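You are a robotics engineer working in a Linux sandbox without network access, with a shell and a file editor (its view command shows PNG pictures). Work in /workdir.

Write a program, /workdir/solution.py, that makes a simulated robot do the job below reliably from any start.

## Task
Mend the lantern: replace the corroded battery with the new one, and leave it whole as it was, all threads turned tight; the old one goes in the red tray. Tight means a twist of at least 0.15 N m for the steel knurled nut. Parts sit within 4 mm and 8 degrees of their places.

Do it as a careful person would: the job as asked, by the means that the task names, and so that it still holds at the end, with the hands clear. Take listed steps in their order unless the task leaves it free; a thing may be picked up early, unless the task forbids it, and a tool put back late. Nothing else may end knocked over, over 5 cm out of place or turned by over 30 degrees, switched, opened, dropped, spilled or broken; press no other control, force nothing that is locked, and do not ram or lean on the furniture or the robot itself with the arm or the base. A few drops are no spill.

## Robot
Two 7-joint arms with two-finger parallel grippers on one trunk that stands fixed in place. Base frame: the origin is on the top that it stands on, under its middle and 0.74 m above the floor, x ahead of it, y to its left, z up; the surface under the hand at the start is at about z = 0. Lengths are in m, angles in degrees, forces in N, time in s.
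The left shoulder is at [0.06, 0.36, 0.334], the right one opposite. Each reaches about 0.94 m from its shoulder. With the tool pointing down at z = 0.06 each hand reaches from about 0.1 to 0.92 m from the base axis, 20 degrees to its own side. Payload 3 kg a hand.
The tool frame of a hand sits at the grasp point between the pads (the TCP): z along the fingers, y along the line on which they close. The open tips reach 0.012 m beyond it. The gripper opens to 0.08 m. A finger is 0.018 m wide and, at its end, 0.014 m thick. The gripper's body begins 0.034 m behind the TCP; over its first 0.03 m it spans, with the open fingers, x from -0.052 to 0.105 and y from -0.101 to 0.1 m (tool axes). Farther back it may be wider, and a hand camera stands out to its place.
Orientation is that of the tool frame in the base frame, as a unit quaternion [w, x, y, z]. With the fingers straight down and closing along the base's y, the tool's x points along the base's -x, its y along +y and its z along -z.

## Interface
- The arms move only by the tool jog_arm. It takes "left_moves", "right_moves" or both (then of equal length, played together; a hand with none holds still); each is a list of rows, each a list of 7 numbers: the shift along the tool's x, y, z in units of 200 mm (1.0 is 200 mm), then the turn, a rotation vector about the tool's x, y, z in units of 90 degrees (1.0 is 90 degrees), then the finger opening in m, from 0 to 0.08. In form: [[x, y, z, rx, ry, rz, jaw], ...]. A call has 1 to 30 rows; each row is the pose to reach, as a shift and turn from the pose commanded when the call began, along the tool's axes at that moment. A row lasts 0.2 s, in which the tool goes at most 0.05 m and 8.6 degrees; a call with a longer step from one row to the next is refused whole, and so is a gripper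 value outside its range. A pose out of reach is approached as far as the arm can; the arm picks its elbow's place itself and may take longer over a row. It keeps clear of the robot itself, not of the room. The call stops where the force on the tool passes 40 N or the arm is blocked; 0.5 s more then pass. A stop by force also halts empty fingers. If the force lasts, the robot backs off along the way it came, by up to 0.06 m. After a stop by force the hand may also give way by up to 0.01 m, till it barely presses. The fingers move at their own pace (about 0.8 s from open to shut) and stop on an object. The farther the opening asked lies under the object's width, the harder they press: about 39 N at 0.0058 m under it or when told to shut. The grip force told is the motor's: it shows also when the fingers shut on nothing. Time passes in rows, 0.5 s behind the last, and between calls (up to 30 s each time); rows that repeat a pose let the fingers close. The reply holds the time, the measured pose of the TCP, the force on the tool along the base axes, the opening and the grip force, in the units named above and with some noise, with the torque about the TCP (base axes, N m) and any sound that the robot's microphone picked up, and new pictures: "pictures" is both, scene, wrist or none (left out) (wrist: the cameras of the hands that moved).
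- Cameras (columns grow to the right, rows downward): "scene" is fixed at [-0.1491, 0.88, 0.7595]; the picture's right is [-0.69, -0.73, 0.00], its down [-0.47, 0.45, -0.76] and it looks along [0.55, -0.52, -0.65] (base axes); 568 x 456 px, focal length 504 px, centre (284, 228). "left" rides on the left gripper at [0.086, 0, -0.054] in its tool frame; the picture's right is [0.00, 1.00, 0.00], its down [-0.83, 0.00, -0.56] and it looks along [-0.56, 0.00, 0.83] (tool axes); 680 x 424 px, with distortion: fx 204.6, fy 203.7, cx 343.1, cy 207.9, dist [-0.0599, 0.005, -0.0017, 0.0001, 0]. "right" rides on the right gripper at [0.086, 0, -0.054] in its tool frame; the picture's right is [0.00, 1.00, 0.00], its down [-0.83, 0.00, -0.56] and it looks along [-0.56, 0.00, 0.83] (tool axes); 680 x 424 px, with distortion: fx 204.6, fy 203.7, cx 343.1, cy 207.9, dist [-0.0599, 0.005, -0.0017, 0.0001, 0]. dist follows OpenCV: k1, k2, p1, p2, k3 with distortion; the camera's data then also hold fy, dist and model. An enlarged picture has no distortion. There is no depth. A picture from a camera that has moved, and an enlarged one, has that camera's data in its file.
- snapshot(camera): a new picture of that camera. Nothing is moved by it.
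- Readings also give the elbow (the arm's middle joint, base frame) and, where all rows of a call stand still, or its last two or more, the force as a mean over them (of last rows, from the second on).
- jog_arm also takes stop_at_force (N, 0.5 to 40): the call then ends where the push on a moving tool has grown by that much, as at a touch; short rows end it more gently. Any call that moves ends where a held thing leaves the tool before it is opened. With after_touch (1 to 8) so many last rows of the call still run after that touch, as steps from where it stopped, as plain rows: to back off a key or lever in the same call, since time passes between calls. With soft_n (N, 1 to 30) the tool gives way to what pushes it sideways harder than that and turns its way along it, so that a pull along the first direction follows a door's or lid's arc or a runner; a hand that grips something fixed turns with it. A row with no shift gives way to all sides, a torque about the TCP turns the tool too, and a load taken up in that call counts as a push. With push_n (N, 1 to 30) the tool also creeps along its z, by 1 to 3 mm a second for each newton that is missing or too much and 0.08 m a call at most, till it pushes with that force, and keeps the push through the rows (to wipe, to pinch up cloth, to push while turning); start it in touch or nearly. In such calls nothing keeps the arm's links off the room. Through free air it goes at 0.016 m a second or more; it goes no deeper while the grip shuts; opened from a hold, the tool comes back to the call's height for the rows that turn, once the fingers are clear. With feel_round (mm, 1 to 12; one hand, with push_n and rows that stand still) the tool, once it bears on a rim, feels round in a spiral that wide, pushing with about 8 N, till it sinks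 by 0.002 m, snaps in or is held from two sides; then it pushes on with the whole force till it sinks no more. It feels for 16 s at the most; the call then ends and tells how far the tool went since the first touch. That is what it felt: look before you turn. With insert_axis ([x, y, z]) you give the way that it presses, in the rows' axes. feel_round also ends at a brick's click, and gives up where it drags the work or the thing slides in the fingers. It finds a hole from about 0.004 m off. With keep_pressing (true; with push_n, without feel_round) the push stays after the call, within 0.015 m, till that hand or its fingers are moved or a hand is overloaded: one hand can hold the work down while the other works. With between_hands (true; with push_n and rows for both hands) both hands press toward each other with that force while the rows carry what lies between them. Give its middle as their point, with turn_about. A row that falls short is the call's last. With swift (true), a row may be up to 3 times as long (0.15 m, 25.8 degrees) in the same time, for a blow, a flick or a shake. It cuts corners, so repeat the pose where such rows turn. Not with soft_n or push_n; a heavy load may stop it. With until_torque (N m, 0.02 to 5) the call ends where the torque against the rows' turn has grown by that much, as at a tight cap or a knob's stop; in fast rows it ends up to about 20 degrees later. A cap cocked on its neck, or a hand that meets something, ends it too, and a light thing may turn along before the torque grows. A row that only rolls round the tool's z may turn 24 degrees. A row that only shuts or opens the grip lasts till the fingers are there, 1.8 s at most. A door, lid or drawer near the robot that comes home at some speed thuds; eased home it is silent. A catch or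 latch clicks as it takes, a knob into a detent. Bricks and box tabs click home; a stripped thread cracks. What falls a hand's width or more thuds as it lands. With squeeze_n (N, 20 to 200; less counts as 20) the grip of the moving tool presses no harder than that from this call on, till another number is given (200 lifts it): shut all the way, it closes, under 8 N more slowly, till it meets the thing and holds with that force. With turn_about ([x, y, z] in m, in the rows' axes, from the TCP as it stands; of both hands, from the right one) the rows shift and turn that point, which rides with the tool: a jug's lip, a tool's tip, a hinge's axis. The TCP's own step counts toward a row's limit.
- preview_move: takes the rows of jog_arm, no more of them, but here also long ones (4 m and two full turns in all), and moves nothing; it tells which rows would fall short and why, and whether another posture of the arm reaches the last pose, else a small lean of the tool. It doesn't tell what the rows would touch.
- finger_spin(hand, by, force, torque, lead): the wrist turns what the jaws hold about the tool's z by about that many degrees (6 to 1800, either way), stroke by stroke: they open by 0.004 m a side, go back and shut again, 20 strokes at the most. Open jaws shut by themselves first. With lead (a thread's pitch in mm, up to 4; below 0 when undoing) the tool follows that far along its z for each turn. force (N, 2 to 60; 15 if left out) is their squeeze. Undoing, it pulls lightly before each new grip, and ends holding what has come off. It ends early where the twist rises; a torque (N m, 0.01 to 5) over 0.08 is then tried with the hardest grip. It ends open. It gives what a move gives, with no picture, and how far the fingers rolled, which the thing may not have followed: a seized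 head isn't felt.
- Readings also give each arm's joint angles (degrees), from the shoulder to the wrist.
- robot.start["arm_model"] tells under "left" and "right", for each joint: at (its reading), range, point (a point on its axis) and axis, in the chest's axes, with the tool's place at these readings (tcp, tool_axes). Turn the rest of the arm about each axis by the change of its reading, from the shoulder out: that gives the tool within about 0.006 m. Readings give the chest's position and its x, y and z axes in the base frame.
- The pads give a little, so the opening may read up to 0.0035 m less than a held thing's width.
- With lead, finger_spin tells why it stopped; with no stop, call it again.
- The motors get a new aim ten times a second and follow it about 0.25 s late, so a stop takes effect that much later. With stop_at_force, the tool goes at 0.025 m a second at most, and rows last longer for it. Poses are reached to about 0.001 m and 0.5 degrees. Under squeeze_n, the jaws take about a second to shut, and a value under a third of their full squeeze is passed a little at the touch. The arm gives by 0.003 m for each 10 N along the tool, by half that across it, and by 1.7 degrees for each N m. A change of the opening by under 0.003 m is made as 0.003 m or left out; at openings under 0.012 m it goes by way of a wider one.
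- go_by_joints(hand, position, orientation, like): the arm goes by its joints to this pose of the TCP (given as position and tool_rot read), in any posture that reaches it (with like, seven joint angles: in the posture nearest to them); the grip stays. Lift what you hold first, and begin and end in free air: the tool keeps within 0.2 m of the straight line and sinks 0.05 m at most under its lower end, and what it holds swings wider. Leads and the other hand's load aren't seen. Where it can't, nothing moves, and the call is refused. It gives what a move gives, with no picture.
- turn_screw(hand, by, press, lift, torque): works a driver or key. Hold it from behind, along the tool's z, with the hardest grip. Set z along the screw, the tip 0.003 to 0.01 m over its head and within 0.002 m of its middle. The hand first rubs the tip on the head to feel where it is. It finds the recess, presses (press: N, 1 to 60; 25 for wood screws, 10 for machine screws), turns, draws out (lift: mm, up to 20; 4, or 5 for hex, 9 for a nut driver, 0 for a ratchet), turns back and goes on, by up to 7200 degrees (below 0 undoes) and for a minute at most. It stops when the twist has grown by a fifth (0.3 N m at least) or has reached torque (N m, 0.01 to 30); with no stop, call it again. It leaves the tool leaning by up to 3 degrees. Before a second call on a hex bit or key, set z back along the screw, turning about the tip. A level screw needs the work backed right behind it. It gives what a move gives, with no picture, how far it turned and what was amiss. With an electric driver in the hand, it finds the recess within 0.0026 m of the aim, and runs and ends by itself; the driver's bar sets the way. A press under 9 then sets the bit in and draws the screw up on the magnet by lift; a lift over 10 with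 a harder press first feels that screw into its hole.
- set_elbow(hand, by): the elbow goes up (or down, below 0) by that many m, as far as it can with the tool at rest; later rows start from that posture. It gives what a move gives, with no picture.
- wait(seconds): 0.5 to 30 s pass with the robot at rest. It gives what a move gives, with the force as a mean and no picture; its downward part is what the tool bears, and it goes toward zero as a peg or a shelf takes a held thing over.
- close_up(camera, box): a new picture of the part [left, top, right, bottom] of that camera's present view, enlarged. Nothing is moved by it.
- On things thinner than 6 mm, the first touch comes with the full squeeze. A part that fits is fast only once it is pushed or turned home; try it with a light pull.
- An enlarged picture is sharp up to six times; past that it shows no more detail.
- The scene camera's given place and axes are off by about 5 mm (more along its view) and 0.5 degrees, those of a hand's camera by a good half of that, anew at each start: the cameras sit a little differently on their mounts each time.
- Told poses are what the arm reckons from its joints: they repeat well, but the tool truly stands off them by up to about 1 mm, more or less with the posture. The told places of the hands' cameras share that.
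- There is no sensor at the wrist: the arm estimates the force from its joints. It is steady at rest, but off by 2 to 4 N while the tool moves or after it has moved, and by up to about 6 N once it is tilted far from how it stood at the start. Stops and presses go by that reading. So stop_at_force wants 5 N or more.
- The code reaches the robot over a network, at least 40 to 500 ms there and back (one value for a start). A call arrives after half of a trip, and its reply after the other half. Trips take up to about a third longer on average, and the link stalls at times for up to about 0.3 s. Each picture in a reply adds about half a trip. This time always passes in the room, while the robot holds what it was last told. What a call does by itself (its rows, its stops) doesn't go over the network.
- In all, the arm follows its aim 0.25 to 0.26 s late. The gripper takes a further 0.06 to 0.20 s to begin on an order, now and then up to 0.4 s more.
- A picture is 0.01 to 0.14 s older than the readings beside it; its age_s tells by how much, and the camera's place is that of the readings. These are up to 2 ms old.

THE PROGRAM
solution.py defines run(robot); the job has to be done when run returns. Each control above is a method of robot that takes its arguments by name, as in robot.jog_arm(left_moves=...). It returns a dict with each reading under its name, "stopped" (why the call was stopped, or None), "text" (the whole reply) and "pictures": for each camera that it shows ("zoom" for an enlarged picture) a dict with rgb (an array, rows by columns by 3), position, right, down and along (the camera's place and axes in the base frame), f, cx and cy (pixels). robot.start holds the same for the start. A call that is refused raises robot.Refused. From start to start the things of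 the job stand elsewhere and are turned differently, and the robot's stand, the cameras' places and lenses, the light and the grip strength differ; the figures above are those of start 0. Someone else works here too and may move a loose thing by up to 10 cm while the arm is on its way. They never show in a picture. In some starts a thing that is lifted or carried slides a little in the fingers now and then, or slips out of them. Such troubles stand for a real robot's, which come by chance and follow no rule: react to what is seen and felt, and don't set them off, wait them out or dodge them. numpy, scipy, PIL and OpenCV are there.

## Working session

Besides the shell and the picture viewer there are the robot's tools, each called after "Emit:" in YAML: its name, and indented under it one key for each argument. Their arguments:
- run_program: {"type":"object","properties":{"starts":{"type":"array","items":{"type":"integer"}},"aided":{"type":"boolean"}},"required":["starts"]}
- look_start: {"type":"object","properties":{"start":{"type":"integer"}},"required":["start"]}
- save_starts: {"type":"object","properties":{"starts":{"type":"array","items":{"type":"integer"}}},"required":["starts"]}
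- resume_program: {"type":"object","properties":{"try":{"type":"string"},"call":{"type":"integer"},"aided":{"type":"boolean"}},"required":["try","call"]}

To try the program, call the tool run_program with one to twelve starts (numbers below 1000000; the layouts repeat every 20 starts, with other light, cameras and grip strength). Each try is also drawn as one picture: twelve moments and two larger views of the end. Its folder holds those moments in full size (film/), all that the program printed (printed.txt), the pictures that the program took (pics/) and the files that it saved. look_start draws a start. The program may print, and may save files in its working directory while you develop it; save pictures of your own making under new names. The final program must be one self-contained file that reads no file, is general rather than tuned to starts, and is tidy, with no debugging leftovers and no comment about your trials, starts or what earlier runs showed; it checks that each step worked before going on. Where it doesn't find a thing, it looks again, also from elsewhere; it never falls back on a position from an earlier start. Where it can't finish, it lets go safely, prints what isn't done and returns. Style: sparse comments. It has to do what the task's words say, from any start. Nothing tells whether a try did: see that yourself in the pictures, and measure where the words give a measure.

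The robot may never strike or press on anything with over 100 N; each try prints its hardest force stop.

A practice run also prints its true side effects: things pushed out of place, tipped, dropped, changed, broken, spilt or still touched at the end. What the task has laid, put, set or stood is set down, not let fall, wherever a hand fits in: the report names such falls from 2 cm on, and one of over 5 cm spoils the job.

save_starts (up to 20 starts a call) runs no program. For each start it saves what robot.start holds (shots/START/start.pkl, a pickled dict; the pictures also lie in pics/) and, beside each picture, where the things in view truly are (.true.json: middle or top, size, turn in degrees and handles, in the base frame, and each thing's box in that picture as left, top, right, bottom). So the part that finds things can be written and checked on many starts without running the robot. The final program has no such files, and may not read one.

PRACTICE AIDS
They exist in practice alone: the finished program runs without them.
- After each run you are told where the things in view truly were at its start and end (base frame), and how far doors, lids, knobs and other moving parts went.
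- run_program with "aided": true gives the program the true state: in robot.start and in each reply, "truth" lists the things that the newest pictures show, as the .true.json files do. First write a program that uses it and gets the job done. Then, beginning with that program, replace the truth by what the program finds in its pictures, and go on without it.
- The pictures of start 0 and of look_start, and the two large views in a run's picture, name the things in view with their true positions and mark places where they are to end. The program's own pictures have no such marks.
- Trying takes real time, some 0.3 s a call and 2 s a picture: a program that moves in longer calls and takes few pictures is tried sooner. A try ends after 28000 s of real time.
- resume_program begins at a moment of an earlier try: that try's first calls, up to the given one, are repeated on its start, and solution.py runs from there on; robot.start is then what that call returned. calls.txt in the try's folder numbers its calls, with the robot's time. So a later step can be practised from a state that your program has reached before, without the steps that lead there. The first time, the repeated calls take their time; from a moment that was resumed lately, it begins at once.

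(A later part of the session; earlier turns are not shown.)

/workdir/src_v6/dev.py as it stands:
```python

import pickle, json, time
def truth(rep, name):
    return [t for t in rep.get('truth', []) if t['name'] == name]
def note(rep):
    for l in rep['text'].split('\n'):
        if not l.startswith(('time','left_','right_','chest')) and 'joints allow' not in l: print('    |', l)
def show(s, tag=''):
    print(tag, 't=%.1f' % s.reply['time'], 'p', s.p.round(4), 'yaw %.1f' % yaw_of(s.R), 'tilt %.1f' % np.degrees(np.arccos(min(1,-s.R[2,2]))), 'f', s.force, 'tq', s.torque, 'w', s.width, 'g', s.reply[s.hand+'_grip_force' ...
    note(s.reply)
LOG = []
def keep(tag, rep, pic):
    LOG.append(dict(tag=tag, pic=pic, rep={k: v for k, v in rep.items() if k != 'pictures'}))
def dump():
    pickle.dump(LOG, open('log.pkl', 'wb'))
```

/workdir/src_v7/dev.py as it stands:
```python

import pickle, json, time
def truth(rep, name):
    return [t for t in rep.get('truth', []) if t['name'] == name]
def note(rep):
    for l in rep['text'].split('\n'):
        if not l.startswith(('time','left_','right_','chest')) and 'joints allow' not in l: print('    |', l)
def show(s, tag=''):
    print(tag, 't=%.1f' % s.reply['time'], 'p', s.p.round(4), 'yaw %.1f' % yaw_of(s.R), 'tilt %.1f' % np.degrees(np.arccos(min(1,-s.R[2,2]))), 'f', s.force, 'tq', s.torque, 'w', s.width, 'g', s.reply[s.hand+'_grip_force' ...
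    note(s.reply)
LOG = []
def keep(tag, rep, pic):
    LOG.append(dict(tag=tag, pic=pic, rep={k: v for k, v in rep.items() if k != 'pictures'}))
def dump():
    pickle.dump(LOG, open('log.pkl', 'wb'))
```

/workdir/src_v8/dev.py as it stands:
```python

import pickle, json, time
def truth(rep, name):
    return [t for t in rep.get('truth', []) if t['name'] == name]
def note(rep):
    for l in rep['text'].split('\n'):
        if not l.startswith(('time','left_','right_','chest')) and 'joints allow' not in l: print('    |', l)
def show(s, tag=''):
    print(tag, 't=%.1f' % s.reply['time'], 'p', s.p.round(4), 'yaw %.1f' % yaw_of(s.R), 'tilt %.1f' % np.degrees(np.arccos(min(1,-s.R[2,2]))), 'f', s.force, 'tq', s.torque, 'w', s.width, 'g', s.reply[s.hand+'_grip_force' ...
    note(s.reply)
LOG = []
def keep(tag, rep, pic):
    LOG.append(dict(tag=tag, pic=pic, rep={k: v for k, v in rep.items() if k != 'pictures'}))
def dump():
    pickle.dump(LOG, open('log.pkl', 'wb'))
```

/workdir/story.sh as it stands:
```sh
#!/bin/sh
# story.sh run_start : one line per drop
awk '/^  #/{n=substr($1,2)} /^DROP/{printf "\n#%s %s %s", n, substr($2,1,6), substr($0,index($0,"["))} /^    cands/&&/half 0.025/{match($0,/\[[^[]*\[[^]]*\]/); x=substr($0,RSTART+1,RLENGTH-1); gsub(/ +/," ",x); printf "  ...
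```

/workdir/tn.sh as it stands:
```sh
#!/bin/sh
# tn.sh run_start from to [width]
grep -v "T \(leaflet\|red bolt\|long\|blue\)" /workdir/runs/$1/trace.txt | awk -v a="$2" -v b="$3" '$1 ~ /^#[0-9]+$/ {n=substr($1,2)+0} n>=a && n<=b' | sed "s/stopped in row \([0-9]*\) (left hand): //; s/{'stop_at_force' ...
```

Emit:
run_program:
  starts: [230,231,232,233,234,236,237,240,242,258]

```text
start 230: the program ran to its end; ended at 3986 s after 1352 calls; force stops 0; side effects: none; picture: runs/043_start230/film.png
truly, at the start (base frame, m): orange lantern middle [0.261, 0.389, 0.074], turned -69.0 degrees; new battery middle [0.297, 0.268, 0.053], turned -93.0 degrees; lantern hood middle [0.282, 0.397, 0.101], turned -69.0 degrees; lantern handle middle [0.282, 0.397, 0.147], turned -69.0 degrees; steel knurled nut middle [0.267, 0.438, 0.138], turned -69.0 degrees; steel knurled nut middle [0.297, 0.357, 0.138], turned -69.0 degrees; scrap tray top [0.275, 0.571, 0.004], turned -110.0 degrees; leaflet middle [0.59, 0.384, 0.133], turned -83.0 degrees; leaflet middle [0.582, -0.12, 0.133], turned -90.0 degrees; red bolt carton middle [0.408, 0.284, 0.01], turned -98.0 degrees; long valve cover middle [0.398, 0.03, 0.007], turned -90.0 degrees; red tray middle [0.275, 0.571, 0.015], turned -110.0 degrees; rubber valve cap middle [0.283, 0.048, 0.006], turned -90.0 degrees; rubber valve cap middle [0.283, 0.094, 0.006], turned -90.0 degrees; refilled battery middle [0.298, -0.12, 0.058], turned -90.0 degrees; rubber valve cap middle [0.283, 0.002, 0.006], turned -90.0 degrees
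truly, at the end (base frame, m): orange lantern middle [0.367, 0.414, 0.074], turned -105.0 degrees; new battery middle [0.388, 0.408, 0.058], turned -105.0 degrees; lantern hood middle [0.388, 0.409, 0.101], turned -105.0 degrees; lantern handle middle [0.388, 0.409, 0.147], turned -105.0 degrees; corroded battery middle [0.283, 0.587, 0.057], turned -90.0 degrees; plate pack middle [0.371, -0.416, 0.06], turned -90.0 degrees; plate pack middle [0.371, -0.478, 0.06], turned -90.0 degrees; plate pack middle [0.265, -0.416, 0.06], turned -90.0 degrees; plate pack middle [0.265, -0.478, 0.06], turned -90.0 degrees; long valve cover middle [0.398, 0.03, 0.007], turned -90.0 degrees; rubber valve cap middle [0.283, 0.048, 0.006], turned -90.0 degrees; rubber valve cap middle [0.283, 0.094, 0.006], turned -90.0 degrees; rubber valve cap middle [0.283, 0.002, 0.006], turned -90.0 degrees; refilled battery middle [0.298, -0.12, 0.058], turned -90.0 degrees; rubber valve cap middle [0.233, 0.048, 0.006], turned -90.0 degrees; rubber valve cap middle [0.233, 0.094, 0.006], turned -90.0 degrees
truly, parts that move: flat brown box inner wall turns from 90 (shut) to 0 (open) degrees: 0 at the start, 0 to 0 on the way, 0 at the end; flat brown box right front ear turns from 90 (shut) to 0 (open) degrees: -0 at the start, -0 to -0 on the way, -0 at the end; flat brown box wall top turns from 90 (shut) to 0 (open) degrees: -0 at the start, -0 to -0 on the way, -0 at the end; flat brown box front wall turns from 90 (shut) to 0 (open) degrees: -0 at the start, -0 to -0 on the way, -0 at the end; flat brown box right side turns from 90 (shut) to 0 (open) degrees: -0 at the start, -0 to -0 on the way, -0 at the end; flat brown box left front ear turns from 90 (shut) to 0 (open) degrees: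 -0 at the start, -0 to -0 on the way, -0 at the end
!! #92 stopped in row 4 (left hand): the held thing left the tool; 
!! #176 the nut is nowhere to be seen
!! #301 the nut is not where it was
!! #608 the nut is not where it was
!! #689 the nut is nowhere to be seen
!! #772 the nut is nowhere to be seen
!! #853 the nut is nowhere to be seen
!! #936 the nut is nowhere to be seen
!! #1018 the nut is nowhere to be seen
!! #1100 the nut is nowhere to be seen
!! #1182 the nut is nowhere to be seen
!! #1264 the nut is nowhere to be seen
!! #1345 the nut is nowhere to be seen
!! #1345 the nut is nowhere to be seen
Stopped: the nut is nowhere to be seen. Not done: fit and tighten the nuts; stand the lantern back; lift the hand clear
t=3986 calls=1352

start 231: the program ran to its end; ended at 994 s after 479 calls; force stops 0; side effects: none; picture: runs/043_start231/film.png
truly, at the start (base frame, m): orange lantern middle [0.287, 0.368, 0.074], turned -81.0 degrees; new battery middle [0.252, 0.224, 0.053], turned -111.0 degrees; lantern hood middle [0.309, 0.372, 0.101], turned -81.0 degrees; lantern handle middle [0.309, 0.372, 0.147], turned -81.0 degrees; steel knurled nut middle [0.303, 0.415, 0.138], turned -81.0 degrees; steel knurled nut middle [0.316, 0.33, 0.138], turned -81.0 degrees; scrap tray top [0.324, 0.636, 0.004], turned -121.0 degrees; leaflet middle [0.582, -0.12, 0.133], turned -90.0 degrees; leaflet middle [0.586, 0.407, 0.133], turned -96.0 degrees; red tray middle [0.324, 0.636, 0.015], turned -121.0 degrees; long valve cover middle [0.398, 0.03, 0.007], turned -90.0 degrees; refilled battery middle [0.298, -0.12, 0.058], turned -90.0 degrees; rubber valve cap middle [0.283, 0.048, 0.006], turned -90.0 degrees; rubber valve cap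 middle [0.283, 0.002, 0.006], turned -90.0 degrees; rubber valve cap middle [0.283, 0.094, 0.006], turned -90.0 degrees; red bolt carton middle [0.408, 0.284, 0.01], turned -98.0 degrees
truly, at the end (base frame, m): orange lantern middle [0.287, 0.37, 0.074], turned -81.0 degrees; new battery middle [0.309, 0.373, 0.058], turned -82.0 degrees; contact bridge middle [0.31, 0.374, 0.111], turned -81.0 degrees; lantern hood middle [0.311, 0.373, 0.101], turned -81.0 degrees; lantern handle middle [0.309, 0.373, 0.147], turned -81.0 degrees; steel knurled nut middle [0.303, 0.416, 0.138], turned -94.0 degrees; steel knurled nut middle [0.316, 0.331, 0.138], turned 7.0 degrees; corroded battery middle [0.325, 0.634, 0.057], turned -75.0 degrees; red bolt carton middle [0.408, 0.284, 0.01], turned -98.0 degrees; leaflet middle [0.586, 0.407, 0.133], turned -96.0 degrees; plate pack middle [0.371, -0.416, 0.06], turned -90.0 degrees; plate pack middle [0.371, -0.478, 0.06], turned -90.0 degrees; plate pack middle [0.265, -0.416, 0.06], turned -90.0 degrees; plate pack middle [0.265, -0.478, 0.06], turned -90.0 degrees; drying board middle [0.318, -0.478, 0.01], turned -90.0 degrees; rubber valve cap middle [0.283, 0.094, 0.006], turned -90.0 degrees
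truly, parts that move: flat brown box inner wall turns from 90 (shut) to 0 (open) degrees: 0 at the start, 0 to 0 on the way, 0 at the end; flat brown box right front ear turns from 90 (shut) to 0 (open) degrees: -0 at the start, -0 to -0 on the way, -0 at the end; flat brown box wall top turns from 90 (shut) to 0 (open) degrees: -0 at the start, -0 to -0 on the way, -0 at the end; flat brown box front wall turns from 90 (shut) to 0 (open) degrees: -0 at the start, -0 to -0 on the way, -0 at the end; flat brown box right side turns from 90 (shut) to 0 (open) degrees: -0 at the start, -0 to -0 on the way, -0 at the end; flat brown box left front ear turns from 90 (shut) to 0 (open) degrees: -0 at the start, -0 to -0 on the way, -0 at the end
!! #93 stopped in row 1 (left hand): the held thing left the tool; 
t=994 calls=479

start 232: the program ran to its end; ended at 1051 s after 488 calls; force stops 0; side effects: none; picture: runs/043_start232/film.png
truly, at the start (base frame, m): orange lantern middle [0.299, 0.413, 0.074], turned -79.0 degrees; new battery middle [0.331, 0.223, 0.053], turned -84.0 degrees; lantern hood middle [0.321, 0.417, 0.101], turned -79.0 degrees; lantern handle middle [0.321, 0.417, 0.147], turned -79.0 degrees; steel knurled nut middle [0.313, 0.459, 0.138], turned -79.0 degrees; steel knurled nut middle [0.329, 0.375, 0.138], turned -79.0 degrees; scrap tray top [0.295, 0.578, 0.004], turned -67.0 degrees; leaflet middle [0.549, 0.467, 0.133], turned -91.0 degrees; red tray middle [0.295, 0.578, 0.015], turned -67.0 degrees; leaflet middle [0.582, -0.12, 0.133], turned -90.0 degrees; red bolt carton middle [0.408, 0.284, 0.01], turned -98.0 degrees; long valve cover middle [0.398, 0.03, 0.007], turned -90.0 degrees; refilled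 battery middle [0.298, -0.12, 0.058], turned -90.0 degrees
truly, at the end (base frame, m): orange lantern middle [0.299, 0.414, 0.074], turned -80.0 degrees; new battery middle [0.321, 0.418, 0.058], turned -80.0 degrees; lantern hood middle [0.322, 0.419, 0.101], turned -81.0 degrees; lantern handle middle [0.321, 0.418, 0.147], turned -80.0 degrees; steel knurled nut middle [0.314, 0.46, 0.138], turned 126.0 degrees; steel knurled nut middle [0.329, 0.376, 0.138], turned 112.0 degrees; corroded battery middle [0.294, 0.576, 0.057], turned -75.0 degrees; scrap tray top [0.295, 0.578, 0.004], turned -67.0 degrees; leaflet middle [0.549, 0.467, 0.133], turned -91.0 degrees; red bolt carton middle [0.408, 0.284, 0.01], turned -98.0 degrees; red tray middle [0.295, 0.578, 0.015], turned -67.0 degrees; plate pack middle [0.371, -0.416, 0.06], turned -90.0 degrees; plate pack middle [0.371, -0.478, 0.06], turned -90.0 degrees; plate pack middle [0.265, -0.416, 0.06], turned -90.0 degrees; plate pack middle [0.265, -0.478, 0.06], turned -90.0 degrees; drying board middle [0.318, -0.478, 0.01], turned -90.0 degrees
truly, parts that move: flat brown box inner wall turns from 90 (shut) to 0 (open) degrees: 0 at the start, 0 to 0 on the way, 0 at the end; flat brown box right front ear turns from 90 (shut) to 0 (open) degrees: -0 at the start, -0 to -0 on the way, -0 at the end; flat brown box wall top turns from 90 (shut) to 0 (open) degrees: -0 at the start, -0 to -0 on the way, -0 at the end; flat brown box front wall turns from 90 (shut) to 0 (open) degrees: -0 at the start, -0 to -0 on the way, -0 at the end; flat brown box right side turns from 90 (shut) to 0 (open) degrees: -0 at the start, -0 to -0 on the way, -0 at the end; flat brown box right back ear turns from 90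 (shut) to 0 (open) degrees: 0 at the start, 0 to 0 on the way, 0 at the end; flat brown box left front ear turns from 90 (shut) to 0 (open) degrees: -0 at the start, -0 to -0 on the way, -0 at the end
t=1051 calls=488

start 233: the program ran to its end; ended at 1007 s after 489 calls; force stops 0; side effects: none; picture: runs/043_start233/film.png
truly, at the start (base frame, m): orange lantern middle [0.286, 0.422, 0.074], turned -92.0 degrees; new battery middle [0.234, 0.224, 0.053], turned -85.0 degrees; lantern hood middle [0.309, 0.422, 0.101], turned -92.0 degrees; lantern handle middle [0.309, 0.422, 0.147], turned -92.0 degrees; steel knurled nut middle [0.31, 0.465, 0.138], turned -92.0 degrees; steel knurled nut middle [0.307, 0.379, 0.138], turned -92.0 degrees; scrap tray top [0.151, 0.612, 0.004], turned -69.0 degrees; leaflet middle [0.582, -0.12, 0.133], turned -90.0 degrees; long valve cover middle [0.398, 0.03, 0.007], turned -90.0 degrees; leaflet middle [0.583, 0.347, 0.133], turned -90.0 degrees; refilled battery middle [0.298, -0.12, 0.058], turned -90.0 degrees; rubber valve cap middle [0.283, 0.048, 0.006], turned -90.0 degrees; rubber valve cap middle [0.283, 0.002, 0.006], turned -90.0 degrees; rubber valve cap middle [0.283, 0.094, 0.006], turned -90.0 degrees; rubber valve cap middle [0.233, 0.048, 0.006], turned -90.0 degrees; rubber valve cap middle [0.233, 0.002, 0.006], turned -90.0 degrees
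truly, at the end (base frame, m): orange lantern middle [0.285, 0.423, 0.074], turned -93.0 degrees; new battery middle [0.309, 0.423, 0.058], turned -93.0 degrees; lantern hood middle [0.308, 0.422, 0.101], turned -92.0 degrees; lantern handle middle [0.307, 0.422, 0.147], turned -92.0 degrees; steel knurled nut middle [0.31, 0.465, 0.138], turned 108.0 degrees; steel knurled nut middle [0.306, 0.379, 0.138], turned 32.0 degrees; corroded battery middle [0.168, 0.623, 0.057], turned -81.0 degrees; scrap tray top [0.151, 0.612, 0.004], turned -69.0 degrees; leaflet middle [0.583, 0.347, 0.133], turned -90.0 degrees; red bolt carton middle [0.408, 0.284, 0.01], turned -98.0 degrees; plate pack middle [0.371, -0.416, 0.06], turned -90.0 degrees; plate pack middle [0.371, -0.478, 0.06], turned -90.0 degrees; plate pack middle [0.265, -0.416, 0.06], turned -90.0 degrees; plate pack middle [0.265, -0.478, 0.06], turned -90.0 degrees; red tray middle [0.151, 0.612, 0.015], turned -69.0 degrees; drying board middle [0.318, -0.478, 0.01], turned -90.0 degrees
truly, parts that move: flat brown box inner wall turns from 90 (shut) to 0 (open) degrees: 0 at the start, 0 to 0 on the way, 0 at the end; flat brown box right front ear turns from 90 (shut) to 0 (open) degrees: -0 at the start, -0 to -0 on the way, -0 at the end; flat brown box wall top turns from 90 (shut) to 0 (open) degrees: -0 at the start, -0 to -0 on the way, -0 at the end; flat brown box front wall turns from 90 (shut) to 0 (open) degrees: -0 at the start, -0 to -0 on the way, -0 at the end; flat brown box right side turns from 90 (shut) to 0 (open) degrees: -0 at the start, -0 to -0 on the way, -0 at the end; flat brown box left front ear turns from 90 (shut) to 0 (open) degrees: -0 at the start, -0 to -0 on the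 way, -0 at the end
t=1007 calls=489

start 234: the program ran to its end; ended at 975 s after 481 calls; force stops 0; side effects: none; picture: runs/043_start234/film.png
truly, at the start (base frame, m): orange lantern middle [0.272, 0.408, 0.074], turned -89.0 degrees; new battery middle [0.196, 0.293, 0.053], turned -72.0 degrees; lantern hood middle [0.295, 0.409, 0.101], turned -89.0 degrees; lantern handle middle [0.295, 0.409, 0.147], turned -89.0 degrees; steel knurled nut middle [0.295, 0.452, 0.138], turned -89.0 degrees; steel knurled nut middle [0.296, 0.366, 0.138], turned -89.0 degrees; scrap tray top [0.187, 0.575, 0.004], turned -71.0 degrees; leaflet middle [0.582, -0.12, 0.133], turned -90.0 degrees; leaflet middle [0.601, 0.381, 0.133], turned -96.0 degrees; red bolt carton middle [0.408, 0.284, 0.01], turned -98.0 degrees; long valve cover middle [0.398, 0.03, 0.007], turned -90.0 degrees
truly, at the end (base frame, m): orange lantern middle [0.272, 0.41, 0.074], turned -89.0 degrees; new battery middle [0.294, 0.411, 0.058], turned -90.0 degrees; contact bridge middle [0.295, 0.411, 0.111], turned -89.0 degrees; lantern hood middle [0.295, 0.41, 0.101], turned -90.0 degrees; lantern handle middle [0.294, 0.41, 0.147], turned -89.0 degrees; steel knurled nut middle [0.294, 0.453, 0.138], turned 71.0 degrees; steel knurled nut middle [0.295, 0.367, 0.138], turned -58.0 degrees; corroded battery middle [0.203, 0.597, 0.057], turned -80.0 degrees; scrap tray top [0.187, 0.575, 0.004], turned -71.0 degrees; red bolt carton middle [0.408, 0.284, 0.01], turned -98.0 degrees; leaflet middle [0.601, 0.381, 0.133], turned -96.0 degrees; plate pack middle [0.371, -0.416, 0.06], turned -90.0 degrees; plate pack middle [0.371, -0.478, 0.06], turned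 -90.0 degrees; plate pack middle [0.265, -0.416, 0.06], turned -90.0 degrees; red tray middle [0.187, 0.575, 0.015], turned -71.0 degrees; plate pack middle [0.265, -0.478, 0.06], turned -90.0 degrees
truly, parts that move: flat brown box inner wall turns from 90 (shut) to 0 (open) degrees: 0 at the start, 0 to 0 on the way, 0 at the end; flat brown box right front ear turns from 90 (shut) to 0 (open) degrees: -0 at the start, -0 to -0 on the way, -0 at the end; flat brown box wall top turns from 90 (shut) to 0 (open) degrees: -0 at the start, -0 to -0 on the way, -0 at the end; flat brown box front wall turns from 90 (shut) to 0 (open) degrees: -0 at the start, -0 to -0 on the way, -0 at the end; flat brown box right side turns from 90 (shut) to 0 (open) degrees: -0 at the start, -0 to -0 on the way, -0 at the end
t=975 calls=481

start 236: the program ran to its end; ended at 1084 s after 480 calls; force stops 0; side effects: none; picture: runs/043_start236/film.png
truly, at the start (base frame, m): orange lantern middle [0.275, 0.367, 0.074], turned -109.0 degrees; new battery middle [0.265, 0.213, 0.053], turned -88.0 degrees; lantern hood middle [0.297, 0.359, 0.101], turned -109.0 degrees; lantern handle middle [0.297, 0.359, 0.147], turned -109.0 degrees; steel knurled nut middle [0.311, 0.4, 0.138], turned -109.0 degrees; steel knurled nut middle [0.283, 0.319, 0.138], turned -109.0 degrees; scrap tray top [0.303, 0.58, 0.004], turned -56.0 degrees; red tray middle [0.303, 0.58, 0.015], turned -56.0 degrees; leaflet middle [0.582, -0.12, 0.133], turned -90.0 degrees; leaflet middle [0.607, 0.396, 0.133], turned -86.0 degrees; red bolt carton middle [0.408, 0.284, 0.01], turned -98.0 degrees; long valve cover middle [0.398, 0.03, 0.007], turned -90.0 degrees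; refilled battery middle [0.298, -0.12, 0.058], turned -90.0 degrees; rubber valve cap middle [0.283, 0.002, 0.006], turned -90.0 degrees; rubber valve cap middle [0.283, 0.048, 0.006], turned -90.0 degrees; rubber valve cap middle [0.283, 0.094, 0.006], turned -90.0 degrees
truly, at the end (base frame, m): orange lantern middle [0.275, 0.368, 0.074], turned -110.0 degrees; new battery middle [0.298, 0.36, 0.058], turned -110.0 degrees; lantern hood middle [0.297, 0.36, 0.101], turned -110.0 degrees; lantern handle middle [0.297, 0.36, 0.147], turned -110.0 degrees; steel knurled nut middle [0.311, 0.4, 0.138], turned 134.0 degrees; steel knurled nut middle [0.283, 0.319, 0.138], turned 54.0 degrees; corroded battery middle [0.302, 0.577, 0.057], turned -90.0 degrees; scrap tray top [0.303, 0.58, 0.004], turned -56.0 degrees; red bolt carton middle [0.408, 0.284, 0.01], turned -98.0 degrees; plate pack middle [0.371, -0.416, 0.06], turned -90.0 degrees; leaflet middle [0.607, 0.396, 0.133], turned -86.0 degrees; plate pack middle [0.371, -0.478, 0.06], turned -90.0 degrees; plate pack middle [0.265, -0.416, 0.06], turned -90.0 degrees; plate pack middle [0.265, -0.478, 0.06], turned -90.0 degrees; red tray middle [0.303, 0.58, 0.015], turned -56.0 degrees; rubber valve cap middle [0.283, 0.094, 0.006], turned -90.0 degrees
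truly, parts that move: flat brown box right front ear turns from 90 (shut) to 0 (open) degrees: -0 at the start, -0 to -0 on the way, -0 at the end; flat brown box inner wall turns from 90 (shut) to 0 (open) degrees: 0 at the start, 0 to 0 on the way, 0 at the end; flat brown box wall top turns from 90 (shut) to 0 (open) degrees: -0 at the start, -0 to -0 on the way, -0 at the end; flat brown box front wall turns from 90 (shut) to 0 (open) degrees: -0 at the start, -0 to -0 on the way, -0 at the end; flat brown box right side turns from 90 (shut) to 0 (open) degrees: -0 at the start, -0 to -0 on the way, -0 at the end; flat brown box left front ear turns from 90 (shut) to 0 (open) degrees: -0 at the start, -0 to -0 on the way, -0 at the end
t=1084 calls=480

start 237: the program ran to its end; ended at 979 s after 486 calls; force stops 0; side effects: none; picture: runs/043_start237/film.png
truly, at the start (base frame, m): orange lantern middle [0.241, 0.414, 0.074], turned -98.0 degrees; new battery middle [0.216, 0.307, 0.053], turned -78.0 degrees; lantern hood middle [0.264, 0.411, 0.101], turned -98.0 degrees; lantern handle middle [0.264, 0.411, 0.147], turned -98.0 degrees; steel knurled nut middle [0.27, 0.454, 0.138], turned -98.0 degrees; steel knurled nut middle [0.258, 0.369, 0.138], turned -98.0 degrees; scrap tray top [0.247, 0.627, 0.004], turned -61.0 degrees; leaflet middle [0.567, 0.328, 0.133], turned -96.0 degrees; leaflet middle [0.582, -0.12, 0.133], turned -90.0 degrees; red bolt carton middle [0.408, 0.284, 0.01], turned -98.0 degrees; red tray middle [0.247, 0.627, 0.015], turned -61.0 degrees; long valve cover middle [0.398, 0.03, 0.007], turned -90.0 degrees; blue gauge carton middle [0.368, 0.82, 0.01], turned -86.0 degrees
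truly, at the end (base frame, m): orange lantern middle [0.241, 0.415, 0.074], turned -98.0 degrees; new battery middle [0.264, 0.412, 0.058], turned -99.0 degrees; contact bridge middle [0.265, 0.412, 0.111], turned -98.0 degrees; lantern hood middle [0.264, 0.412, 0.101], turned -99.0 degrees; lantern handle middle [0.264, 0.412, 0.147], turned -98.0 degrees; steel knurled nut middle [0.27, 0.454, 0.138], turned 129.0 degrees; steel knurled nut middle [0.258, 0.369, 0.138], turned -113.0 degrees; corroded battery middle [0.248, 0.626, 0.057], turned -75.0 degrees; red bolt carton middle [0.408, 0.284, 0.01], turned -98.0 degrees; leaflet middle [0.567, 0.328, 0.133], turned -96.0 degrees; plate pack middle [0.371, -0.416, 0.06], turned -90.0 degrees; plate pack middle [0.371, -0.478, 0.06], turned -90.0 degrees; plate pack middle [0.265, -0.416, 0.06], turned -90.0 degrees; plate pack middle [0.265, -0.478, 0.06], turned -90.0 degrees; red tray middle [0.247, 0.627, 0.015], turned -61.0 degrees; drying board middle [0.318, -0.478, 0.01], turned -90.0 degrees
truly, parts that move: flat brown box inner wall turns from 90 (shut) to 0 (open) degrees: 0 at the start, 0 to 0 on the way, 0 at the end; flat brown box right front ear turns from 90 (shut) to 0 (open) degrees: -0 at the start, -0 to -0 on the way, -0 at the end; flat brown box wall top turns from 90 (shut) to 0 (open) degrees: -0 at the start, -0 to -0 on the way, -0 at the end; flat brown box front wall turns from 90 (shut) to 0 (open) degrees: -0 at the start, -0 to -0 on the way, -0 at the end; flat brown box right side turns from 90 (shut) to 0 (open) degrees: -0 at the start, -0 to -0 on the way, -0 at the end
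t=979 calls=486

start 240: the program ran to its end; ended at 1044 s after 473 calls; force stops 0; side effects: none; picture: runs/043_start240/film.png
truly, at the start (base frame, m): orange lantern middle [0.286, 0.407, 0.074], turned -96.0 degrees; new battery middle [0.262, 0.219, 0.053], turned -92.0 degrees; lantern hood middle [0.308, 0.405, 0.101], turned -96.0 degrees; lantern handle middle [0.308, 0.405, 0.147], turned -96.0 degrees; steel knurled nut middle [0.313, 0.447, 0.138], turned -96.0 degrees; steel knurled nut middle [0.304, 0.362, 0.138], turned -96.0 degrees; scrap tray top [0.312, 0.608, 0.004], turned -81.0 degrees; leaflet middle [0.547, 0.417, 0.133], turned -90.0 degrees; leaflet middle [0.582, -0.12, 0.133], turned -90.0 degrees; red bolt carton middle [0.408, 0.284, 0.01], turned -98.0 degrees; red tray middle [0.312, 0.608, 0.015], turned -81.0 degrees; long valve cover middle [0.398, 0.03, 0.007], turned -90.0 degrees
truly, at the end (base frame, m): orange lantern middle [0.287, 0.409, 0.074], turned -96.0 degrees; new battery middle [0.31, 0.406, 0.058], turned -97.0 degrees; contact bridge middle [0.309, 0.407, 0.111], turned -97.0 degrees; lantern hood middle [0.309, 0.406, 0.101], turned -96.0 degrees; lantern handle middle [0.309, 0.406, 0.147], turned -96.0 degrees; steel knurled nut middle [0.314, 0.449, 0.138], turned 105.0 degrees; steel knurled nut middle [0.305, 0.363, 0.138], turned 112.0 degrees; corroded battery middle [0.313, 0.605, 0.057], turned -75.0 degrees; scrap tray top [0.312, 0.608, 0.004], turned -81.0 degrees; leaflet middle [0.547, 0.417, 0.133], turned -90.0 degrees; red bolt carton middle [0.408, 0.284, 0.01], turned -98.0 degrees; plate pack middle [0.371, -0.416, 0.06], turned -90.0 degrees; plate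 pack middle [0.371, -0.478, 0.06], turned -90.0 degrees; red tray middle [0.312, 0.608, 0.015], turned -81.0 degrees; plate pack middle [0.265, -0.416, 0.06], turned -90.0 degrees; plate pack middle [0.265, -0.478, 0.06], turned -90.0 degrees
truly, parts that move: flat brown box inner wall turns from 90 (shut) to 0 (open) degrees: 0 at the start, 0 to 0 on the way, 0 at the end; flat brown box right front ear turns from 90 (shut) to 0 (open) degrees: -0 at the start, -0 to -0 on the way, -0 at the end; flat brown box wall top turns from 90 (shut) to 0 (open) degrees: -0 at the start, -0 to -0 on the way, -0 at the end; flat brown box front wall turns from 90 (shut) to 0 (open) degrees: -0 at the start, -0 to -0 on the way, -0 at the end; flat brown box right side turns from 90 (shut) to 0 (open) degrees: -0 at the start, -0 to -0 on the way, -0 at the end; flat brown box left front ear turns from 90 (shut) to 0 (open) degrees: -0 at the start, -0 to -0 on the way, -0 at the end; flat brown box left side turns from 90 (shut) to 0 (open) degrees: -0 at the start, -0 to -0 on the way, -0 at the end
t=1044 calls=473

start 242: the program ran to its end; ended at 1150 s after 530 calls; force stops 0; side effects: none; picture: runs/043_start242/film.png
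truly, at the start (base frame, m): orange lantern middle [0.247, 0.388, 0.074], turned -49.0 degrees; new battery middle [0.257, 0.217, 0.053], turned -125.0 degrees; lantern hood middle [0.264, 0.403, 0.101], turned -49.0 degrees; lantern handle middle [0.264, 0.403, 0.147], turned -49.0 degrees; steel knurled nut middle [0.236, 0.436, 0.138], turned -49.0 degrees; steel knurled nut middle [0.293, 0.371, 0.138], turned -49.0 degrees; scrap tray top [0.225, 0.575, 0.004], turned -121.0 degrees; leaflet middle [0.582, -0.12, 0.133], turned -90.0 degrees; long valve cover middle [0.398, 0.03, 0.007], turned -90.0 degrees; leaflet middle [0.581, 0.401, 0.133], turned -100.0 degrees; red tray middle [0.225, 0.575, 0.015], turned -121.0 degrees
truly, at the end (base frame, m): orange lantern middle [0.247, 0.39, 0.074], turned -49.0 degrees; new battery middle [0.265, 0.406, 0.058], turned -49.0 degrees; contact bridge middle [0.265, 0.407, 0.111], turned -49.0 degrees; lantern hood middle [0.265, 0.405, 0.101], turned -49.0 degrees; lantern handle middle [0.264, 0.405, 0.147], turned -49.0 degrees; steel knurled nut middle [0.236, 0.438, 0.138], turned 164.0 degrees; steel knurled nut middle [0.293, 0.373, 0.138], turned 121.0 degrees; corroded battery middle [0.235, 0.59, 0.057], turned -77.0 degrees; red tray middle [0.225, 0.575, 0.015], turned -121.0 degrees; red bolt carton middle [0.408, 0.284, 0.01], turned -98.0 degrees; plate pack middle [0.371, -0.416, 0.06], turned -90.0 degrees; plate pack middle [0.371, -0.478, 0.06], turned -90.0 degrees; leaflet middle [0.581, 0.401, 0.133], turned -100.0 degrees; plate pack middle [0.265, -0.416, 0.06], turned -90.0 degrees; plate pack middle [0.265, -0.478, 0.06], turned -90.0 degrees; drying board middle [0.318, -0.478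, 0.01], turned -90.0 degrees
truly, parts that move: flat brown box right front ear turns from 90 (shut) to 0 (open) degrees: -0 at the start, -0 to -0 on the way, -0 at the end; flat brown box inner wall turns from 90 (shut) to 0 (open) degrees: 0 at the start, 0 to 0 on the way, 0 at the end; flat brown box wall top turns from 90 (shut) to 0 (open) degrees: -0 at the start, -0 to -0 on the way, -0 at the end; flat brown box front wall turns from 90 (shut) to 0 (open) degrees: -0 at the start, -0 to -0 on the way, -0 at the end; flat brown box right side turns from 90 (shut) to 0 (open) degrees: -0 at the start, -0 to -0 on the way, -0 at the end
!! #259 no grip on the contact bridge
!! #265 the contact bridge is not where it was
t=1149 calls=530

start 258: the program ran to its end; ended at 1068 s after 524 calls; force stops 0; side effects: none; picture: runs/043_start258/film.png
truly, at the start (base frame, m): orange lantern middle [0.246, 0.354, 0.074], turned -71.0 degrees; new battery middle [0.276, 0.231, 0.053], turned -122.0 degrees; lantern hood middle [0.268, 0.362, 0.101], turned -71.0 degrees; lantern handle middle [0.268, 0.362, 0.147], turned -71.0 degrees; steel knurled nut middle [0.254, 0.402, 0.138], turned -71.0 degrees; steel knurled nut middle [0.282, 0.321, 0.138], turned -71.0 degrees; scrap tray top [0.302, 0.508, 0.004], turned -89.0 degrees; leaflet middle [0.604, 0.448, 0.133], turned -92.0 degrees; red tray middle [0.302, 0.508, 0.015], turned -89.0 degrees; leaflet middle [0.582, -0.12, 0.133], turned -90.0 degrees; red bolt carton middle [0.408, 0.284, 0.01], turned -98.0 degrees; long valve cover middle [0.398, 0.03, 0.007], turned -90.0 degrees; refilled battery middle [0.298, -0.12, 0.058], turned -90.0 degrees
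truly, at the end (base frame, m): orange lantern middle [0.246, 0.356, 0.074], turned -70.0 degrees; new battery middle [0.268, 0.364, 0.058], turned -71.0 degrees; lantern hood middle [0.268, 0.364, 0.101], turned -71.0 degrees; lantern handle middle [0.269, 0.363, 0.147], turned -71.0 degrees; steel knurled nut middle [0.254, 0.404, 0.138], turned 128.0 degrees; steel knurled nut middle [0.282, 0.323, 0.138], turned 135.0 degrees; corroded battery middle [0.311, 0.522, 0.057], turned -83.0 degrees; scrap tray top [0.291, 0.516, 0.004], turned -97.0 degrees; red bolt carton middle [0.408, 0.284, 0.01], turned -98.0 degrees; red tray middle [0.291, 0.516, 0.015], turned -97.0 degrees; plate pack middle [0.371, -0.416, 0.06], turned -90.0 degrees; plate pack middle [0.371, -0.478, 0.06], turned -90.0 degrees; plate pack middle [0.265, -0.416, 0.06], turned -90.0 degrees; plate pack middle [0.265, -0.478, 0.06], turned -90.0 degrees; leaflet middle [0.604, 0.448, 0.133], turned -92.0 degrees; drying board middle [0.318, -0.478, 0.01], turned -90.0 degrees
truly, parts that move: flat brown box inner wall turns from 90 (shut) to 0 (open) degrees: 0 at the start, 0 to 0 on the way, 0 at the end; flat brown box right front ear turns from 90 (shut) to 0 (open) degrees: -0 at the start, -0 to -0 on the way, -0 at the end; flat brown box wall top turns from 90 (shut) to 0 (open) degrees: -0 at the start, -0 to -0 on the way, -0 at the end; flat brown box front wall turns from 90 (shut) to 0 (open) degrees: -0 at the start, -0 to -0 on the way, -0 at the end; flat brown box right side turns from 90 (shut) to 0 (open) degrees: -0 at the start, -0 to -0 on the way, -0 at the end
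!! #499 no grip on the lantern is in reach
t=1068 calls=524
```

```bash
cd /workdir; ./tn.sh 043_start230 86 125 210 | grep -v "jog[0-9]*  .*0.3[23][0-9]*\] \|close_up"; echo ....; ./tn.sh 043_start230 170 200 210 | grep -v "jog[0-9]*  .*0.3[23][0-9]*\] \|close_up"; ./story.sh 043_start230 1500; cat pv.py
```

```text
  #86 t200 jog5  [0.3798, 0.4529, 0.1529] yaw -91.8 tilt 0.3 f [0.5, 2.1, 0.5] w 0.0292 q [-21 -16   5]  
  #87 t202 jog2  [0.3798, 0.4529, 0.1529] yaw -91.9 tilt 0.3 f [0.5, 2.1, 0.6] w 0.0205 q [-21 -16   5]  
  #88 t203 jog1  [0.3797, 0.4529, 0.1529] yaw -86.1 tilt 0.2 f [0.1, 1.2, 0.3] w 0.0205 q [-22 -16   6]  
  #89 t205 jog7 sf6 [0.3799, 0.4528, 0.1588] yaw -86.1 tilt 0.2 f [-1.1, 1.6, -0.9] w 0.0205 q [-21 -17   6]  
  #90 snapshot 
    parking [0.39 0.2  0.  ] rest 0 tip 0 lean 0 cz 0.0 effort 0.00 0.7s
  #91 t208 jog4  [0.3796, 0.4527, 0.1781] yaw -86.1 tilt 0.2 f [-0.3, 1.9, -0.7] w 0.0205 q [-21 -21   6]  
SET_DOWN t208
  #92 t209 jog8  [0.4038, 0.371, 0.2084] yaw -83.8 tilt 0.4 f [-0.7, 1.6, 0.2] w 0.0 q [-15 -25  15] STOP the held thing left the tool;  
!! Trouble the held thing left the tool; the commanded pose is now the measured one
RECOVER t209
FREE_HAND t209
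  #93 t210 jog1  [0.4039, 0.3709, 0.2084] yaw -83.8 tilt 0.4 f [-1.4, 2.9, 0.6] w 0.0 q [-15 -25  15]  
  #94 t212 jog2  [0.4039, 0.3709, 0.2083] yaw -83.8 tilt 0.4 f [-1.4, 2.9, 0.6] w 0.0079 q [-15 -25  15]  
  #95 t213 jog4  [0.4035, 0.371, 0.2489] yaw -83.8 tilt 0.4 f [-0.8, 0.9, -0.8] w 0.0079 q [-14 -31  14]  
FIND nut t213
    cands nut half 0.13 6.0s [0.21 0.46 r2 [496 413   7]] [0.15 0.36 r2 [511 314   7]] [0.15 0.37 r2 [488 412  25]] [0.14 0.34 r2 [503 310  25]]
EXAMINE nut t225
    cands nut half 0.025 2.5s [0.14 0.29 r1 [495 412  11]] [0.12 0.30 r1 [492 408  21]] [0.11 0.29 r1 [492 407  23]] [0.11 0.29 r1 [490 408  28]]
EXAMINE nut t248
    cands nut half 0.025 3.1s [0.18 0.34 r1 [508 312  11]] [0.12 0.36 r1 [499 350  31]] [0.11 0.33 r1 [499 352  28]] [0.11 0.26 r2 [512 308   7]]
EXAMINE nut t269
    cands nut half 0.025 2.8s [0.12 0.26 r1 [502 351  11]] [0.11 0.32 r1 [503 313  33]] [0.10 0.26 r2 [505 366   7]] [0.10 0.30 r1 [501 317  38]]
....
    cands nut half 0.025 2.0s [0.07 0.24 r1 [ 67 276  11]] [0.07 0.22 r1 [ 65 273  11]] [0.07 0.17 r2 [ 73 276   7]] [0.07 0.18 r1 [ 67 274  11]]
EXAMINE nut t454
    cands nut half 0.025 4.9s [0.13 0.25 r1 [385  99  11]] [0.10 0.21 r0 [385  94   7]] [0.06 0.14 r2 [383  96   7]] [0.05 0.11 r2 [385  96  17]]
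!! Trouble the nut is nowhere to be seen
RECOVER t473
FREE_HAND t473
  #179 t484 jog4  [0.3463, 0.0618, 0.3696] yaw 32.9 tilt 0.3 f [-1.5, 1.5, -0.2] w 0.016 q [-36 -66  59]  
FIND nut t484
    cands nut half 0.13 5.8s [0.17 0.42 r2 [512 313   7]] [0.16 0.32 r0 [494 414   7]] [0.14 0.34 r0 [512 312   7]] [0.14 0.30 r2 [496 411   7]]
EXAMINE nut t499
    cands nut half 0.025 3.0s [0.19 0.38 r1 [508 311  11]] [0.11 0.32 r1 [499 347  31]] [0.11 0.32 r1 [501 344  26]] [0.11 0.29 r2 [511 318   7]]
EXAMINE nut t522
    cands nut half 0.025 2.8s [0.13 0.28 r1 [494 412  11]] [0.10 0.29 r1 [489 418  28]] [0.10 0.25 r1 [487 446  21]] [0.10 0.27 r0 [499 404   7]]
EXAMINE nut t542
 ML !92(stopped in row 4 (left hand): the ) {0.14 0.29 r1 [495 412 11]} {0.18 0.34 r1 [508 312 11]} {0.12 0.26 r1 [502 351 11]} {0.15 0.34 r1 [495 411 11]} {0.18 0.35 r1 [508 312 11]} {0.12 0.29 r1 [480 518 11]} {0.17 0.33 r1 [508 313 11]} {0.07 0.24 r1 [ 67 276 11]} {0.13 0.25 r1 [385 99 11]} !176(the nut is nowhere to be seen) {0.19 0.38 r1 [508 311 11]} {0.13 0.28 r1 [494 412 11]} {0.31 0.75 r0 [386 428 138]} {0.37 0.79 r0 [385 428 138]} {0.35 0.75 r0 [383 429 138]} {0.04 0.23 r1 [374 449 136]} !301(the nut is not where it was) studs0.11 {0.59 0.77 r0 [357 410 73]} {0.15 0.32 r1 [494 413 11]} {0.12 0.26 r1 [481 511 11]} {0.18 0.35 r1 [508 312 11]} {0.14 0.29 r1 [496 412 11]} {0.17 0.32 r1 [508 312 11]} {0.12 0.26 r1 [481 510 11]} {0.52 0.71 r0 [396 175 13]} G {0.38 0.62 r0 [399 539 52]} G !608(the nut is not where it was) {0.11 0.21 r1 [409 98 11]} {0.11 0.26 r1 [495 87 11]} {0.19 0.37 r1 [508 313 11]} {0.11 0.23 r1 [519 201 11]} {0.11 0.25 r0 [495 81 7]} {0.17 0.33 r1 [508 312 11]} {0.17 0.34 r1 [508 312 11]} {0.08 0.23 r0 [ 69 277 7]} {0.11 0.23 r0 [385 94 7]} !689(the nut is nowhere to be seen) {0.10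 0.20 r1 [408 98 11]} {0.11 0.24 r1 [495 86 11]} {0.16 0.33 r1 [508 313 11]} {0.13 0.25 r1 [409 98 11]} {0.17 0.33 r1 [508 312 11]} {0.10 0.22 r0 [495 82 7]} {0.07 0.16 r2 [ 72 275 7]} {0.16 0.32 r1 [508 311 11]} {0.11 0.20 r1 [412 94 11]} !772(the nut is nowhere to be seen) {0.12 0.23 r1 [409 98 11]} {0.10 0.21 r1 [492 85 11]} {0.17 0.33 r1 [508 312 11]} {0.10 0.29 r1 [516 
import sys
from dev import *
from mont import mont
out,cols,scale=sys.argv[1],int(sys.argv[2]),float(sys.argv[3]); files=[]; run=None
for a in sys.argv[4:]:
    if 'start' in a: run='runs/'+a
    else: files.append(pic_path(run,int(a)))
mont(files,out,cols,scale)
```

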